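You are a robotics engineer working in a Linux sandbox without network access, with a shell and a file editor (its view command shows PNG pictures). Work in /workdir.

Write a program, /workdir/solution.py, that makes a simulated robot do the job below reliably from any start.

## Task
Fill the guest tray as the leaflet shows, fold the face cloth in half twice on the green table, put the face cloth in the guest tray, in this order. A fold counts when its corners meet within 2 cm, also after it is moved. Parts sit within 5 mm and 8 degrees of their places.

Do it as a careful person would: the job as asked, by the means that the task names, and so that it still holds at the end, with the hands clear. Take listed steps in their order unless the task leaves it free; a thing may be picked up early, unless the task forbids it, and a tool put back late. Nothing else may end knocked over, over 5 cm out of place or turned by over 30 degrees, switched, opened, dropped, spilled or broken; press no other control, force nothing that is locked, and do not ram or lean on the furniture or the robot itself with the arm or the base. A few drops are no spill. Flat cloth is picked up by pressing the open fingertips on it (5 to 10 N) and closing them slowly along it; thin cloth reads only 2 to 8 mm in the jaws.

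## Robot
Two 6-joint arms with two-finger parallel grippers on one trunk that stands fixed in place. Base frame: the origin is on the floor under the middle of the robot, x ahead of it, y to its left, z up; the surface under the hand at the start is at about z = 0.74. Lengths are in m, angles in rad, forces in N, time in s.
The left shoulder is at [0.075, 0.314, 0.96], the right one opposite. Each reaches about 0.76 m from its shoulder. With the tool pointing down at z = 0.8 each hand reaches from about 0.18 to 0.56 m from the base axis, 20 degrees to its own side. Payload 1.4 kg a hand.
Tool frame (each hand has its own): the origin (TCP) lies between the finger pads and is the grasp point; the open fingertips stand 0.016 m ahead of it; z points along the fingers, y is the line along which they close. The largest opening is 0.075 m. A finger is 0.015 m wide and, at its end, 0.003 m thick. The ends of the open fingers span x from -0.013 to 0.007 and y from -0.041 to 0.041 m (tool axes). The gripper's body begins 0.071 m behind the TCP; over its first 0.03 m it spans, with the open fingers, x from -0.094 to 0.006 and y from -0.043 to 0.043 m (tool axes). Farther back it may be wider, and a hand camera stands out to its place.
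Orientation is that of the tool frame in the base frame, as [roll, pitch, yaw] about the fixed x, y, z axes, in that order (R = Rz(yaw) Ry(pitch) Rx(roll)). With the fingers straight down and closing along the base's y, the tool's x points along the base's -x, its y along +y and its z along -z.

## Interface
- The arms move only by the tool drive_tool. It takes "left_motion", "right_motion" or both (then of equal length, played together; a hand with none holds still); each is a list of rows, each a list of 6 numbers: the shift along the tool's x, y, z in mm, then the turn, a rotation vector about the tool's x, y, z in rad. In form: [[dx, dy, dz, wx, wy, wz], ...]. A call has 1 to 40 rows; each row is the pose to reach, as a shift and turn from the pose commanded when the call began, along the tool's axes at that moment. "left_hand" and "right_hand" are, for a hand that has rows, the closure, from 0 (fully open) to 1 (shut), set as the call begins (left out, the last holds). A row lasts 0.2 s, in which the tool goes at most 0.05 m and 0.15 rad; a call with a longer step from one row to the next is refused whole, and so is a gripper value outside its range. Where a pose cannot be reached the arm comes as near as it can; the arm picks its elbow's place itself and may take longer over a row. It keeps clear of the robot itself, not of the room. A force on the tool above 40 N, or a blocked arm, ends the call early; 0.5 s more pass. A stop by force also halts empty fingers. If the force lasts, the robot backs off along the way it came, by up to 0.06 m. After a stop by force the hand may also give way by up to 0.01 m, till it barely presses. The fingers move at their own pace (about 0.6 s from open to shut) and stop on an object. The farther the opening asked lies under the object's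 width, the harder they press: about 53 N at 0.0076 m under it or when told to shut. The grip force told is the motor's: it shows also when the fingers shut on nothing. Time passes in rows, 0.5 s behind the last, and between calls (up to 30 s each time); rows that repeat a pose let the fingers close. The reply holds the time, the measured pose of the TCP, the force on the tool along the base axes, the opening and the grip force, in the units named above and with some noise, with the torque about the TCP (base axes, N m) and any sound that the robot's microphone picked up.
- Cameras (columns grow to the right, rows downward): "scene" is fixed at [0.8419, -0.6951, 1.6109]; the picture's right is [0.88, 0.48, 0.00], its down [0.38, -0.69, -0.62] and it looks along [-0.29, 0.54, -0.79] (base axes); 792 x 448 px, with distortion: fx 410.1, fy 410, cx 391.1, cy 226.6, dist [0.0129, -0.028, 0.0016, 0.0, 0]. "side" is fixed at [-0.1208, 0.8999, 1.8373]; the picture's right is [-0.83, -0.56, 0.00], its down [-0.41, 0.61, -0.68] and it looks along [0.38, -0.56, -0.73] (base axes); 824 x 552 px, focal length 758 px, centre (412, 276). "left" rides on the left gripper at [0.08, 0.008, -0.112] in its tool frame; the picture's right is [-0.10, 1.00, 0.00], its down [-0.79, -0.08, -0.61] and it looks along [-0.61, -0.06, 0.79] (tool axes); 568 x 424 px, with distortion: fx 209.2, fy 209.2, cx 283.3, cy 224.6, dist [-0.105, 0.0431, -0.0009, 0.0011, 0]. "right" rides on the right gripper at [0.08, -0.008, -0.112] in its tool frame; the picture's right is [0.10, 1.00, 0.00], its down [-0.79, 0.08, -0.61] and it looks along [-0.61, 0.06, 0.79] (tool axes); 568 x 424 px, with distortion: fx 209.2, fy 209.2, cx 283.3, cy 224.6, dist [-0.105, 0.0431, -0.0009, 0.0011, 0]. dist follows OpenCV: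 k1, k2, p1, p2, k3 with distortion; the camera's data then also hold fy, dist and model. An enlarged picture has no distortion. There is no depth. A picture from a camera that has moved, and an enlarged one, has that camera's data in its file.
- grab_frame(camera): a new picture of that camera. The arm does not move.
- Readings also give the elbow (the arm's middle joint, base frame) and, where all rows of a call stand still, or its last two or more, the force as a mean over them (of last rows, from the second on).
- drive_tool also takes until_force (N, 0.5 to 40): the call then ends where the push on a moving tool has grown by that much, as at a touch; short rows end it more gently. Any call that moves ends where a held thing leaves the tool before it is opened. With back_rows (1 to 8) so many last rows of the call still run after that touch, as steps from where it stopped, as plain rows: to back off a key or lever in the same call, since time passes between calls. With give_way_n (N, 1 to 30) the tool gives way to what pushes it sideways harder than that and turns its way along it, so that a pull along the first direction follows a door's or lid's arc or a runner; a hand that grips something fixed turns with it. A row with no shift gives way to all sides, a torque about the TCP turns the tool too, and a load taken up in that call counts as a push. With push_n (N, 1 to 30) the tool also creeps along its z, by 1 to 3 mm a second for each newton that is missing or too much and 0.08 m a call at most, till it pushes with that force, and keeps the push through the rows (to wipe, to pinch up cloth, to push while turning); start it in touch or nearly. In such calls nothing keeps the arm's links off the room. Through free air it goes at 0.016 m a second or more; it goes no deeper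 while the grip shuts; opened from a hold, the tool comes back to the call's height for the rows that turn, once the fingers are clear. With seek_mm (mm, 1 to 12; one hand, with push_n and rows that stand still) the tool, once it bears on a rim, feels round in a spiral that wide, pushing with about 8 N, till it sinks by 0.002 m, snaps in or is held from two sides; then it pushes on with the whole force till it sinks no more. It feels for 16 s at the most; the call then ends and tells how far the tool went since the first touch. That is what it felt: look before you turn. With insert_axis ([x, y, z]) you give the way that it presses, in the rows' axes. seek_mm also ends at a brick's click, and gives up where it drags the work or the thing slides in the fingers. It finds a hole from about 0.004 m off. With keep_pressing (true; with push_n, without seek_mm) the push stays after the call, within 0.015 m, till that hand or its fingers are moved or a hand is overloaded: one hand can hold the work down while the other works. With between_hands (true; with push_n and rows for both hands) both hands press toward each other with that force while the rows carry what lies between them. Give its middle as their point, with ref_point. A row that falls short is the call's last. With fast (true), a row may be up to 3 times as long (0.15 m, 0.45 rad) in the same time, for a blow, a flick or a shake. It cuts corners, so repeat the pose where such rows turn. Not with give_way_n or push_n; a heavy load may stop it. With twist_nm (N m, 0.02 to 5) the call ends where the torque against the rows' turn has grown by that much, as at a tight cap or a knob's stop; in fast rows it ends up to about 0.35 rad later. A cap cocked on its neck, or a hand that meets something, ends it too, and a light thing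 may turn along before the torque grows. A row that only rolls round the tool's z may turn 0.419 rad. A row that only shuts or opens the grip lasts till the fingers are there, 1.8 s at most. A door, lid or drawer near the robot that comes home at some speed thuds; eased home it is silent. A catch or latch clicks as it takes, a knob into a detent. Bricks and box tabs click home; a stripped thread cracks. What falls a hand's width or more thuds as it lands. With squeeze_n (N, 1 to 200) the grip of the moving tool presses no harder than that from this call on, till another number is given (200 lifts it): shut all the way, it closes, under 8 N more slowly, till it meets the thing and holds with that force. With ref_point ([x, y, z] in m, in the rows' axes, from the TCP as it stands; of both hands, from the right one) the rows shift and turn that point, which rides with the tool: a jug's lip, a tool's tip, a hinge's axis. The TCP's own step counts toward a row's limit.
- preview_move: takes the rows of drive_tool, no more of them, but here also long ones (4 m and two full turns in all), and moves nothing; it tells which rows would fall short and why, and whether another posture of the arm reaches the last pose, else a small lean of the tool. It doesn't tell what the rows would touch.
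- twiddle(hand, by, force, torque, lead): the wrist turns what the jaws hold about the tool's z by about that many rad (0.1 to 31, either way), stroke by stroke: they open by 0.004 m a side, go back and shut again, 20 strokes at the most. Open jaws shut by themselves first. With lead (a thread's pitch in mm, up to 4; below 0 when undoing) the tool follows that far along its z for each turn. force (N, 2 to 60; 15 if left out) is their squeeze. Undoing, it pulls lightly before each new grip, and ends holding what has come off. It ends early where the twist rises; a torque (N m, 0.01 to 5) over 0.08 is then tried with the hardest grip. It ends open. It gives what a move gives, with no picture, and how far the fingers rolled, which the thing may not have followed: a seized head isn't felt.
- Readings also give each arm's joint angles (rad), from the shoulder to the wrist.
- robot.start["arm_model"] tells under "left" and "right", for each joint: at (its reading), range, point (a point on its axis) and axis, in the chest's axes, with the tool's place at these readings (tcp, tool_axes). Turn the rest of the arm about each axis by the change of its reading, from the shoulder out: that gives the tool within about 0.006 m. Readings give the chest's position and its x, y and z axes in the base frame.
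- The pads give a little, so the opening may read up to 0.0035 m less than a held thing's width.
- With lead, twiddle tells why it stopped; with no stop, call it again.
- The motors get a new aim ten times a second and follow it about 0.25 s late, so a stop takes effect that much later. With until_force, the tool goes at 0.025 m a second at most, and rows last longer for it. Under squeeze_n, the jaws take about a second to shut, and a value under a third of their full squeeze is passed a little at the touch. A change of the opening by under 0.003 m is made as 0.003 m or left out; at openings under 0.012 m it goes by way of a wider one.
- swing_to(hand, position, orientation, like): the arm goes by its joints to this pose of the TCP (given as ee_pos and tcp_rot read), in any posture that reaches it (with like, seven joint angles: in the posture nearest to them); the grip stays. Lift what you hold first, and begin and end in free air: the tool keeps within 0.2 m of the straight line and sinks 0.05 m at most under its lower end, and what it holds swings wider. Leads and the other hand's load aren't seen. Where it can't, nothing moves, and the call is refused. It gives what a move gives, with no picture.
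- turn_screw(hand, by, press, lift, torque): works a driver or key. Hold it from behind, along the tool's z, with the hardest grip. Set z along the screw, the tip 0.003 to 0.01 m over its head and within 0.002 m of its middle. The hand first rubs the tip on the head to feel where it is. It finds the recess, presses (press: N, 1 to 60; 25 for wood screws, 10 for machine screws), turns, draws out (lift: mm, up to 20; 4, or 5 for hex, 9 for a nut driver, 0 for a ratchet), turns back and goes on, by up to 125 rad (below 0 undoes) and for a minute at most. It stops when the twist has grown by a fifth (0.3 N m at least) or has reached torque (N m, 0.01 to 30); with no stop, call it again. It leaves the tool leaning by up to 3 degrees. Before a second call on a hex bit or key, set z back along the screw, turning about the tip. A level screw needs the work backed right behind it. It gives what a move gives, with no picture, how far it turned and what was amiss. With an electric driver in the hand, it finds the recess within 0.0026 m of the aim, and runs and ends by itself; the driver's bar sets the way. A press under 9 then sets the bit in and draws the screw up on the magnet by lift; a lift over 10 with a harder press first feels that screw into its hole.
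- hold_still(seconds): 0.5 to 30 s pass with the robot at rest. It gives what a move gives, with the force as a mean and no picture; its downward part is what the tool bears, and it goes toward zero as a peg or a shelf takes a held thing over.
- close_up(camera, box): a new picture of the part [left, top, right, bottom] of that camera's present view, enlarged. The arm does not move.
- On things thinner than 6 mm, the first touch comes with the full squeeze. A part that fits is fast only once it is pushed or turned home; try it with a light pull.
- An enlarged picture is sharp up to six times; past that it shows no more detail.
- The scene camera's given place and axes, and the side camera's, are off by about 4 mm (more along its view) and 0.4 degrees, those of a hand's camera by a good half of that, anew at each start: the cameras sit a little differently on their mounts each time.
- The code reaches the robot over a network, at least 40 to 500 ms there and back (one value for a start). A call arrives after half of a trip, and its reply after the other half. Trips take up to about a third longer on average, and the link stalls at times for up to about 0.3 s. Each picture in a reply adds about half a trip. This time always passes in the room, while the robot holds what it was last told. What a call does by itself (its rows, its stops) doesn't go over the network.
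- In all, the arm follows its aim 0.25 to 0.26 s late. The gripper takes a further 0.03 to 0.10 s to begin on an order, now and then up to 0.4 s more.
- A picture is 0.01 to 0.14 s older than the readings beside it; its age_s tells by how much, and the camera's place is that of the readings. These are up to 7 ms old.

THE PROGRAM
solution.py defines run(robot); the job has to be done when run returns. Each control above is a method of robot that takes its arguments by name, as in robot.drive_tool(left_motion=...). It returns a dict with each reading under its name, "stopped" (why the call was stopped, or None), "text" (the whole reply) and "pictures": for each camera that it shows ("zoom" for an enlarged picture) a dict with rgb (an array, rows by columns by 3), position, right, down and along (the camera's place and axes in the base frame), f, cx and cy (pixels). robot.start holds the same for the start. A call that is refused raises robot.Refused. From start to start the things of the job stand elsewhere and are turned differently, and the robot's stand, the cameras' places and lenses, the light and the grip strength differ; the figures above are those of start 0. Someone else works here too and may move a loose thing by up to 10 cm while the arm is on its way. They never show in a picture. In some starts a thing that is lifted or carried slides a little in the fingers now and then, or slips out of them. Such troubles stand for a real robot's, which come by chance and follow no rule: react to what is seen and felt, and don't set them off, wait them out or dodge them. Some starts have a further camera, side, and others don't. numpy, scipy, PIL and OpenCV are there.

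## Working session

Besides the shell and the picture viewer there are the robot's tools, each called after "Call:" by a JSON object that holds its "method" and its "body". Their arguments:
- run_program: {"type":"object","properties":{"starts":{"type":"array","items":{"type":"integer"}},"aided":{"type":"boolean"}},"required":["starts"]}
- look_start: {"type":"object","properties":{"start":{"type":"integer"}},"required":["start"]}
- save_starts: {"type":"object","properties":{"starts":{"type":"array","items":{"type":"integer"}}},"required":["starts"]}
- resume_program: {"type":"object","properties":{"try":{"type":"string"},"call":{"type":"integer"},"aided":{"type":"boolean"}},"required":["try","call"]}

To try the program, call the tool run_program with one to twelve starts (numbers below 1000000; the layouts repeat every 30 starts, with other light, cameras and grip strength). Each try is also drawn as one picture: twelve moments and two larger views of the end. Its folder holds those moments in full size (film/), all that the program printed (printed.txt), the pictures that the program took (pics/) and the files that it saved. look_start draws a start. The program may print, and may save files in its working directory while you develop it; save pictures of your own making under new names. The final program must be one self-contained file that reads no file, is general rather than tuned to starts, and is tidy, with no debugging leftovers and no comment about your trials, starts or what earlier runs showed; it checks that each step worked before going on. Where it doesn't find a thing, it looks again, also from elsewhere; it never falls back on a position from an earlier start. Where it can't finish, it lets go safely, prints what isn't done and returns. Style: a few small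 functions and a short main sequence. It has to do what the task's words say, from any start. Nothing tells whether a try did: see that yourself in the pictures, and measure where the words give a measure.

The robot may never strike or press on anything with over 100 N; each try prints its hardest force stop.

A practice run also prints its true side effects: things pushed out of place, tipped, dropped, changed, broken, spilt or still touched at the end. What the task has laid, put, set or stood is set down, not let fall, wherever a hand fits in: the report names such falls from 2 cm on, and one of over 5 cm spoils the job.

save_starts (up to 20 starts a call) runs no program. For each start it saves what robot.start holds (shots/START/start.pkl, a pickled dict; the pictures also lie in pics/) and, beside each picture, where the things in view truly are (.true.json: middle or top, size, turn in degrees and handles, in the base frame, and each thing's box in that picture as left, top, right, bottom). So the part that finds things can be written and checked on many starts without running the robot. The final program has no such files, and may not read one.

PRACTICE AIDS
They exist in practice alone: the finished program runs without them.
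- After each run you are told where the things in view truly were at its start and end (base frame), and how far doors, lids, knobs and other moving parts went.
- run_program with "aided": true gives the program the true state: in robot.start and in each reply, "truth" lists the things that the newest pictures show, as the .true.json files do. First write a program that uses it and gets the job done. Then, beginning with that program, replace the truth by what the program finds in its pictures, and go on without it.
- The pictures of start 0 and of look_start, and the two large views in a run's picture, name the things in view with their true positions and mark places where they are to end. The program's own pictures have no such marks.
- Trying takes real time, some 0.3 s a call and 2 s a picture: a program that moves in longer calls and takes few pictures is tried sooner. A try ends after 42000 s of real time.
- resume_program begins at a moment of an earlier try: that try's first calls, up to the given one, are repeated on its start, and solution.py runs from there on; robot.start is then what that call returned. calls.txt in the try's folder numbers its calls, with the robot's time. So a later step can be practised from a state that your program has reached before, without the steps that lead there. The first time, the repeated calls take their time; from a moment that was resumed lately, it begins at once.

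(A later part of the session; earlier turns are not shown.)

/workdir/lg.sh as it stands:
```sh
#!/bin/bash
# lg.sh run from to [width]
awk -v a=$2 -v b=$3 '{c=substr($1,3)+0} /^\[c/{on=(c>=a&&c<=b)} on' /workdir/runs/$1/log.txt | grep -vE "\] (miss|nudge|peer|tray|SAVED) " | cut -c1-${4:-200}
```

Call:
{"method": "run_program", "body": {"starts": [0,9,17,22,6], "aided": true}}

```text
start 0: the program ran to its end; ended at 262 s after 146 calls; force stops 0; side effects: guest tray is still touched; picture: runs/064_start0/film.png
truly, at the start (base frame, m): guest tray middle [0.494, -0.181, 0.753], turned 104.0 degrees; round soap dish middle [0.315, 0.438, 0.751], turned 122.0 degrees; round honey soap middle [0.547, 0.342, 0.754], turned -68.0 degrees; hand salve pot middle [0.645, 0.225, 0.761], turned -125.0 degrees; votive candle middle [0.38, 0.326, 0.765], turned -129.0 degrees; lip balm tube middle [0.373, 0.241, 0.773], turned -109.0 degrees; face cloth middle [0.483, 0.064, 0.763], its own corners [[0.505, 0.058, 0.743], [0.509, -0.043, 0.747], [0.458, 0.081, 0.798], [0.541, 0.178, 0.743]], 24% lying open; green table top [0.61, 0.05, 0.74], turned -90.0 degrees; guest tray top [0.545, -0.169, 0.746], turned 104.0 degrees
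truly, at the end (base frame, m): guest tray middle [0.301, -0.261, 1.028], turned 124.0 degrees; round soap dish middle [0.253, -0.365, 1.042], turned -17.0 degrees; round honey soap middle [0.547, 0.342, 0.754], turned -68.0 degrees; hand salve pot middle [0.645, 0.225, 0.761], turned -125.0 degrees; votive candle middle [0.38, 0.327, 0.765], turned -128.0 degrees; lip balm tube middle [0.341, 0.266, 0.748], turned 5.0 degrees; face cloth middle [0.491, 0.066, 0.763], its own corners [[0.508, 0.058, 0.743], [0.514, -0.044, 0.744], [0.501, 0.075, 0.798], [0.542, 0.184, 0.743]], 24% lying open; green table top [0.61, 0.05, 0.74], turned -90.0 degrees; guest tray top [0.345, -0.232, 1.024], turned 124.0 degrees
the tray is not found

start 9: the program ran to its end; ended at 1023 s after 488 calls; force stops 2, the hardest at 54 N; side effects: none; picture: runs/064_start9/film.png
truly, at the start (base frame, m): guest tray middle [0.431, -0.243, 0.753], turned 40.0 degrees; round soap dish middle [0.551, 0.252, 0.751], turned 174.0 degrees; round honey soap middle [0.528, 0.135, 0.754], turned 46.0 degrees; hand salve pot middle [0.621, 0.37, 0.761], turned -19.0 degrees; votive candle middle [0.476, 0.332, 0.765], turned -98.0 degrees; lip balm tube middle [0.415, 0.324, 0.773], turned -60.0 degrees; face cloth middle [0.439, 0.059, 0.761], its own corners [[0.457, 0.05, 0.743], [0.485, -0.04, 0.751], [0.476, -0.039, 0.771], [0.479, 0.194, 0.743]], 26% lying open; green table top [0.56, 0.0, 0.74], turned -90.0 degrees; guest tray top [0.465, -0.282, 0.746], turned 40.0 degrees
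truly, at the end (base frame, m): guest tray middle [0.431, -0.243, 0.753], turned 40.0 degrees; round soap dish middle [0.322, -0.204, 0.757], turned 100.0 degrees; round honey soap middle [0.323, -0.204, 0.766], turned -13.0 degrees; hand salve pot middle [0.366, -0.137, 0.767], turned -87.0 degrees; votive candle middle [0.435, -0.133, 0.771], turned 106.0 degrees; lip balm tube middle [0.393, -0.186, 0.779], turned 135.0 degrees; face cloth middle [0.439, 0.059, 0.761], its own corners [[0.457, 0.05, 0.743], [0.485, -0.04, 0.751], [0.476, -0.039, 0.771], [0.478, 0.197, 0.743]], 25% lying open; green table top [0.56, 0.0, 0.74], turned -90.0 degrees; guest tray top [0.465, -0.282, 0.746], turned 40.0 degrees; guest tray leaflet middle [0.779, -0.048, 0.873], turned -95.0 degrees; soap mould leaflet middle [0.64, -0.261, 0.533], turned 0.0 degrees

start 17: the program ran to its end; ended at 866 s after 375 calls; force stops 0; side effects: guest candle is still touched; picture: runs/064_start17/film.png
truly, at the start (base frame, m): guest tray middle [0.523, -0.219, 0.753], turned -90.0 degrees; round soap dish middle [0.593, 0.296, 0.751], turned 15.0 degrees; round honey soap middle [0.385, 0.279, 0.754], turned 99.0 degrees; hand salve pot middle [0.369, 0.08, 0.761], turned -31.0 degrees; votive candle middle [0.668, -0.023, 0.765], turned -54.0 degrees; lip balm tube middle [0.439, 0.155, 0.773], turned -87.0 degrees; face cloth middle [0.502, 0.053, 0.763], its own corners [[0.528, 0.051, 0.743], [0.575, -0.027, 0.753], [0.569, -0.027, 0.772], [0.501, 0.191, 0.743]], 25% lying open; green table top [0.66, -0.05, 0.74], turned -90.0 degrees; guest tray top [0.471, -0.22, 0.746], turned -90.0 degrees
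truly, at the end (base frame, m): guest tray middle [0.523, -0.22, 0.753], turned -90.0 degrees; round soap dish middle [0.625, -0.158, 0.757], turned 134.0 degrees; round honey soap middle [0.625, -0.157, 0.766], turned 27.0 degrees; hand salve pot middle [0.648, -0.24, 0.767], turned -66.0 degrees; votive candle middle [0.266, -0.357, 1.05], turned -123.0 degrees; lip balm tube middle [0.439, 0.155, 0.773], turned -87.0 degrees; face cloth middle [0.502, 0.053, 0.763], its own corners [[0.528, 0.051, 0.743], [0.575, -0.027, 0.753], [0.569, -0.027, 0.772], [0.501, 0.191, 0.743]], 25% lying open; green table top [0.66, -0.05, 0.74], turned -90.0 degrees; guest tray top [0.471, -0.22, 0.746], turned -90.0 degrees
the tray is not where it was

start 22: the program ran to its end; ended at 967 s after 378 calls; force stops 1, the hardest at 40 N; side effects: none; picture: runs/064_start22/film.png
truly, at the start (base frame, m): guest tray middle [0.474, -0.166, 0.753], turned -91.0 degrees; round soap dish middle [0.622, 0.175, 0.751], turned 60.0 degrees; round honey soap middle [0.588, 0.367, 0.754], turned 126.0 degrees; hand salve pot middle [0.747, 0.36, 0.761], turned 142.0 degrees; votive candle middle [0.4, 0.172, 0.765], turned -47.0 degrees; lip balm tube middle [0.494, 0.341, 0.773], turned -94.0 degrees; face cloth middle [0.489, 0.059, 0.761], its own corners [[0.507, 0.05, 0.743], [0.535, -0.039, 0.751], [0.526, -0.039, 0.771], [0.529, 0.194, 0.743]], 26% lying open; green table top [0.61, 0.0, 0.74], turned -90.0 degrees; guest tray top [0.422, -0.165, 0.746], turned -91.0 degrees
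truly, at the end (base frame, m): guest tray middle [0.474, -0.166, 0.753], turned -91.0 degrees; round soap dish middle [0.573, -0.108, 0.757], turned 74.0 degrees; round honey soap middle [0.574, -0.106, 0.766], turned 103.0 degrees; hand salve pot middle [0.6, -0.187, 0.767], turned 74.0 degrees; votive candle middle [0.555, -0.24, 0.771], turned -24.0 degrees; lip balm tube middle [0.543, -0.175, 0.779], turned -84.0 degrees; face cloth middle [0.489, 0.059, 0.761], its own corners [[0.507, 0.05, 0.743], [0.535, -0.039, 0.751], [0.526, -0.039, 0.771], [0.529, 0.194, 0.743]], 26% lying open; green table top [0.61, 0.0, 0.74], turned -90.0 degrees; guest tray top [0.422, -0.165, 0.746], turned -91.0 degrees; guest tray leaflet middle [0.838, -0.032, 0.873], turned -92.0 degrees

start 6: the program ran to its end; ended at 789 s after 345 calls; force stops 0; side effects: none; picture: runs/064_start6/film.png
truly, at the start (base frame, m): guest tray middle [0.49, -0.192, 0.753], turned 168.0 degrees; round soap dish middle [0.748, 0.284, 0.751], turned 126.0 degrees; round honey soap middle [0.634, 0.195, 0.754], turned -131.0 degrees; hand salve pot middle [0.694, 0.431, 0.761], turned -4.0 degrees; votive candle middle [0.386, 0.182, 0.765], turned -64.0 degrees; lip balm tube middle [0.422, 0.314, 0.773], turned -93.0 degrees; face cloth middle [0.539, 0.109, 0.761], its own corners [[0.557, 0.1, 0.743], [0.585, 0.011, 0.751], [0.576, 0.011, 0.771], [0.579, 0.244, 0.743]], 26% lying open; green table top [0.66, 0.05, 0.74], turned -90.0 degrees; guest tray top [0.501, -0.142, 0.746], turned 168.0 degrees
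truly, at the end (base frame, m): guest tray middle [0.49, -0.192, 0.753], turned 168.0 degrees; round soap dish middle [0.53, -0.301, 0.757], turned -92.0 degrees; round honey soap middle [0.531, -0.301, 0.766], turned 9.0 degrees; hand salve pot middle [0.445, -0.31, 0.767], turned -114.0 degrees; votive candle middle [0.401, -0.256, 0.771], turned -171.0 degrees; lip balm tube middle [0.469, -0.256, 0.779], turned -166.0 degrees; face cloth middle [0.539, 0.109, 0.761], its own corners [[0.557, 0.1, 0.743], [0.585, 0.011, 0.751], [0.576, 0.011, 0.771], [0.579, 0.244, 0.743]], 26% lying open; green table top [0.66, 0.05, 0.74], turned -90.0 degrees; guest tray top [0.501, -0.142, 0.746], turned 168.0 degrees; guest tray leaflet middle [0.809, -0.013, 0.873], turned -97.0 degrees
```

```bash
cd /workdir && ./lg.sh 064_start0 72 112 170 | grep -v locate | head -30; echo; ./lg.sh 064_start17 190 375 140 | grep -vE "locate (balm|pot)" | head -30; grep -B4 ">> stopped" runs/064_start{9,22}/log.txt | grep -v locate | cut -c6-190
```

```text
[c72 t114 p22] pick dish right -0.2543 -1.251
[c75 t124 p23] close dish 0.6471 [-4.1052, -3.1123, -9.6478] true [[-0.4, -0.6, 9.6], 0]
[c80 t134 p23] gripped 0.0555 [-0.0038, 0.0, 0.0267]
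[c83 t140 p24] load dish 0.9551 [-1.7057, 1.1546, 8.3565, 3.0161, -0.4358, -0.0] true [[0.5, 2.5, -1.7], 1]
[c85 t143 p25] load dish 0.9888 [-0.0734, 0.1738, 0.2036, -0.2881, -0.4379, -0.0] true [[1.4, 2.5, -0.0], 0]
[c85 t143 p25] above [-0.3312, 0.4065, 8.4039] true offset [[0.1, -0.1], foot, 25, tilt, 0]
[c86 t145 p25] sunk [-1.0288, 0.2283, -8.7106] true offset [[-0.9, -0.1], foot, 8, tilt, 0]
[c89 t153 p26] seated dish 0.042 [0.597, 0.7053, -0.0388, -1.1094, 1.399, -0.0] true offset [[-0.9, -0.1], foot, 48, tilt, 4]
[c89 t153 p26] TROUBLE the dish does not sit in its place

[c191 t434 p49] gripped 0.0388 [-0.0068, 0.0, 0.0311]
[c194 t442 p50] load pot 0.9351 [-0.6631, 0.0361, -0.5495, 0.86, -3.7963, -0.0] true [[1.3, 11.7, -1.5], 1]
[c196 t445 p51] load pot 0.9211 [-0.5366, 0.0234, 0.2461, -0.6228, 4.1595, -0.0] true [[3.3, 11.6, -1.8], 1]
[c199 t450 p51] above [-0.8871, -0.6344, 2.1022] true offset [[0.2, 1.0], foot, 20, tilt, 1]
[c200 t452 p51] sunk [5.5557, 0.147, -0.8479] true offset [[7.2, 2.0], foot, 17, tilt, 1]
[c201 t459 p51] rubbed [6.1377, 1.1821, 1.3009] true offset [[8.2, 2.0], foot, 17, tilt, 2]
[c203 t462 p52] load pot 0.9605 [-0.0168, 0.1373, 0.0547, 3.5264, 1.1259, -0.0] true [[3.9, 10.8, -1.2], 1]
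[c206 t466 p52] above [0.0813, -1.1856, 3.8102] true offset [[1.1, 0.7], foot, 20, tilt, 1]
[c207 t469 p52] sunk [1.4586, -1.1164, -9.5697] true offset [[2.1, 0.7], foot, 7, tilt, 1]
[c210 t472 p53] seated pot 0.7863 [0.32, -0.2188, 1.1321, 1.0463, 5.8589, 0.0] true offset [[1.2, 1.2], foot, 6, tilt, 0]
[c210 t472 p53] pick candle right -2.3735 -1.6886
[c212 t476 p54] close candle 0.8417 [10.1061, -6.2066, -1.407] true [[-3.9, 12.5, 2.0], 0]
[c214 t483 p54] gripped 0.0338 [-0.0055, 0.0, 0.0315]
[c215 t485 p54] relay -0.8309 [0.4164, -0.4083, 0.7715]
[c217 t491 p55] load candle 0.8701 [3.717, 2.2979, -0.106, -18.0917, 47.0443, 0.0] true [[5.7, 3.3, 2.9], 0]
[c218 t494 p55] stood [-1.5901, 2.252, -1.9236]
[c220 t498 p55] pick candle right -0.7511 -1.6886
[c222 t504 p56] close candle 0.9905 [-3.6016, -0.2729, -0.214] true [[9.0, 6.6, 0.2], 0]
[c225 t512 p56] gripped 0.0334 [-0.0012, 0.0, 0.0334]
[c229 t521 p56] SABOTAGE candle -1.2
[c229 t521 p56] TROUBLE test
[c247 t563 p63] locate candle 1.2462 [0.4118, -0.406, 0.7397] [-0.0015, 0.0007, 1.0] [0.416, -0.398, 0.758]
[c247 t563 p63] stock True []
[c247 t563 p63] pick candle right -0.5325 -1.5224
[c249 t569 p64] close candle 0.3274 [0.1683, -0.5706, -1.465] true [[4.0, 8.5, -5.3], 90]
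[c249 t569 p64] locate candle 1.299 [0.3908, -0.3976, 0.7574] [0.9284, -0.3717, 0.0003] [0.416, -0.398, 0.758]
[c249 t569 p64] TROUBLE the candle is not as it was
[c265 t608 p71] locate candle 1.6494 [0.3911, -0.399, 0.7573] [0.9348, -0.3551, 0.001] [0.416, -0.398, 0.758]
[c265 t608 p71] stock True []
[c283 t636 p77] locate candle 1.2339 [0.3909, -0.4003, 0.7573] [0.933, -0.3598, -0.0003] [0.416, -0.398, 0.758]
064_start9/log.txt-[c76 t134 p23] miss [2.0208, -1.3147, -1.2575]
064_start9/log.txt-[c77 t136 p23] nudge [0.0, 3.3, 0.0, -3.7, 14.4, 0.0] [0.0, 7.0, -2.0, -4.0, 10.0, 0.0] [1.0, 1.0, 1.0, 1.0, -1.0, 1.0] [1.6, 8.6, -8.4, -3.0, -2.0, -25.0]
064_start9/log.txt-[c77 t136 p23] miss [0.4507, -0.563, 0.837]
064_start9/log.txt-[c78 t139 p23] gripped 0.0552 [-0.0023, 0.0, 0.0247]
064_start9/log.txt:[c79 t141 p23]   >> stopped in row 5 (right hand): the held thing left the tool; the commanded pose is now the measured one

064_start9/log.txt-[c121 t221 p35] miss [0.5154, -0.0876, 0.6116]
064_start9/log.txt-[c122 t224 p35] gripped 0.0422 [-0.0076, 0.0, 0.0235]
064_start9/log.txt-[c123 t226 p35] relay -0.7418 [0.3038, -0.0241, 0.7635]
064_start9/log.txt-[c124 t231 p35]   >> heard: thud
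064_start9/log.txt:[c124 t231 p35]   >> stopped in row 5 (left hand): the held thing left the tool; the commanded pose is now the measured one

064_start9/log.txt-[c409 t863 p127] nudge [0.0, 7.4, -14.7, 0.0, 2.3, 0.0] [0.0, 0.0, -2.0, 4.0, -1.0, 0.0] [1.0, 1.0, 1.0, 1.0, -1.0, 1.0] [2.3, 18.6, 22.5, -15.5, -2.0, 3.9]
064_start9/log.txt-[c409 t863 p127] miss [4.8859, 1.0195, 0.7416]
064_start9/log.txt-[c410 t865 p127] nudge [0.0, 6.3, -14.0, 0.0, 3.3, 0.0] [0.0, 0.0, -2.0, 1.0, 2.0, 0.0] [1.0, 1.0, 1.0, 1.0, 1.0, 1.0] [2.3, 26.0, 35.3, -19.5, 1.3, 3.9]
064_start9/log.txt-[c411 t866 p127]   >> stops so far: 1, the hardest at 54 N
064_start9/log.txt:[c411 t866 p127]   >> stopped in row 1 (left hand): the force on the tool passed its limit at 54 N (the readings are from after the stop); the commanded pose is now t

064_start9/log.txt-[c431 t902 p134] pick balm left -2.3302 -1.0
064_start9/log.txt-[c432 t908 p134]   >> stops so far: 1, the hardest at 54 N
064_start9/log.txt-[c433 t908 p135] close balm 0.8889 [-2.5585, -0.2898, -0.6616] true [[1.2, -2.5, 0.7], 90]
064_start9/log.txt-[c434 t910 p135]   >> stops so far: 2, the hardest at 54 N
064_start9/log.txt:[c434 t910 p135]   >> stopped in row 8 (left hand): the force on the tool passed its limit at 40 N (the readings are from after the stop); the commanded pose is now t

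064_start22/log.txt-[c319 t822 p95] miss [4.5244, 0.3482, 0.7131]
064_start22/log.txt-[c320 t824 p95] nudge [0.0, 8.3, 0.0, -30.7, 0.0, 0.0] [0.0, 2.0, 0.0, 0.0, 0.0, 0.0] [1.0, 1.0, 1.0, 1.0, 1.0, 1.0] [-3.3, 16.1, 12.4, 16.6, -12.5, -19.4]
064_start22/log.txt-[c320 t824 p95] miss [4.9329, 0.4004, 1.5352]
064_start22/log.txt-[c322 t826 p95]   >> stops so far: 1, the hardest at 40 N
064_start22/log.txt:[c322 t826 p95]   >> stopped in row 1 (left hand): the force on the tool passed its limit at 40 N (the readings are from after the stop); the commanded pose is now t
```

```bash
cd /workdir; wc -l src/*.py exp/cyc.py; cat src/ORDER; ls runs | tail -30
```

```text
    53 src/cam.py
   103 src/corners.py
    95 src/devhead.py
    63 src/edge0.py
   147 src/fit.py
   166 src/fold.py
   188 src/handle.py
    82 src/kin.py
   130 src/outline.py
   152 src/parts.py
   367 src/rig.py
   205 src/scene.py
   147 src/spread.py
   340 src/stow.py
    58 src/survey.py
   134 src/things.py
    25 exp/cyc.py
  2455 total
kin cam rig fit things parts survey scene stow outline handle spread corners fold
059_start11
059_start14
059_start17
059_start18
059_start19
059_start2
059_start21
059_start28
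059_start3
059_start4
059_start5
060_start7
061_start0
061_start10
061_start11
061_start2
061_start20
061_start28
061_start4
061_start8
062_start0
062_start17
062_start22
062_start9
063_start22
064_start0
064_start17
064_start22
064_start6
064_start9
```

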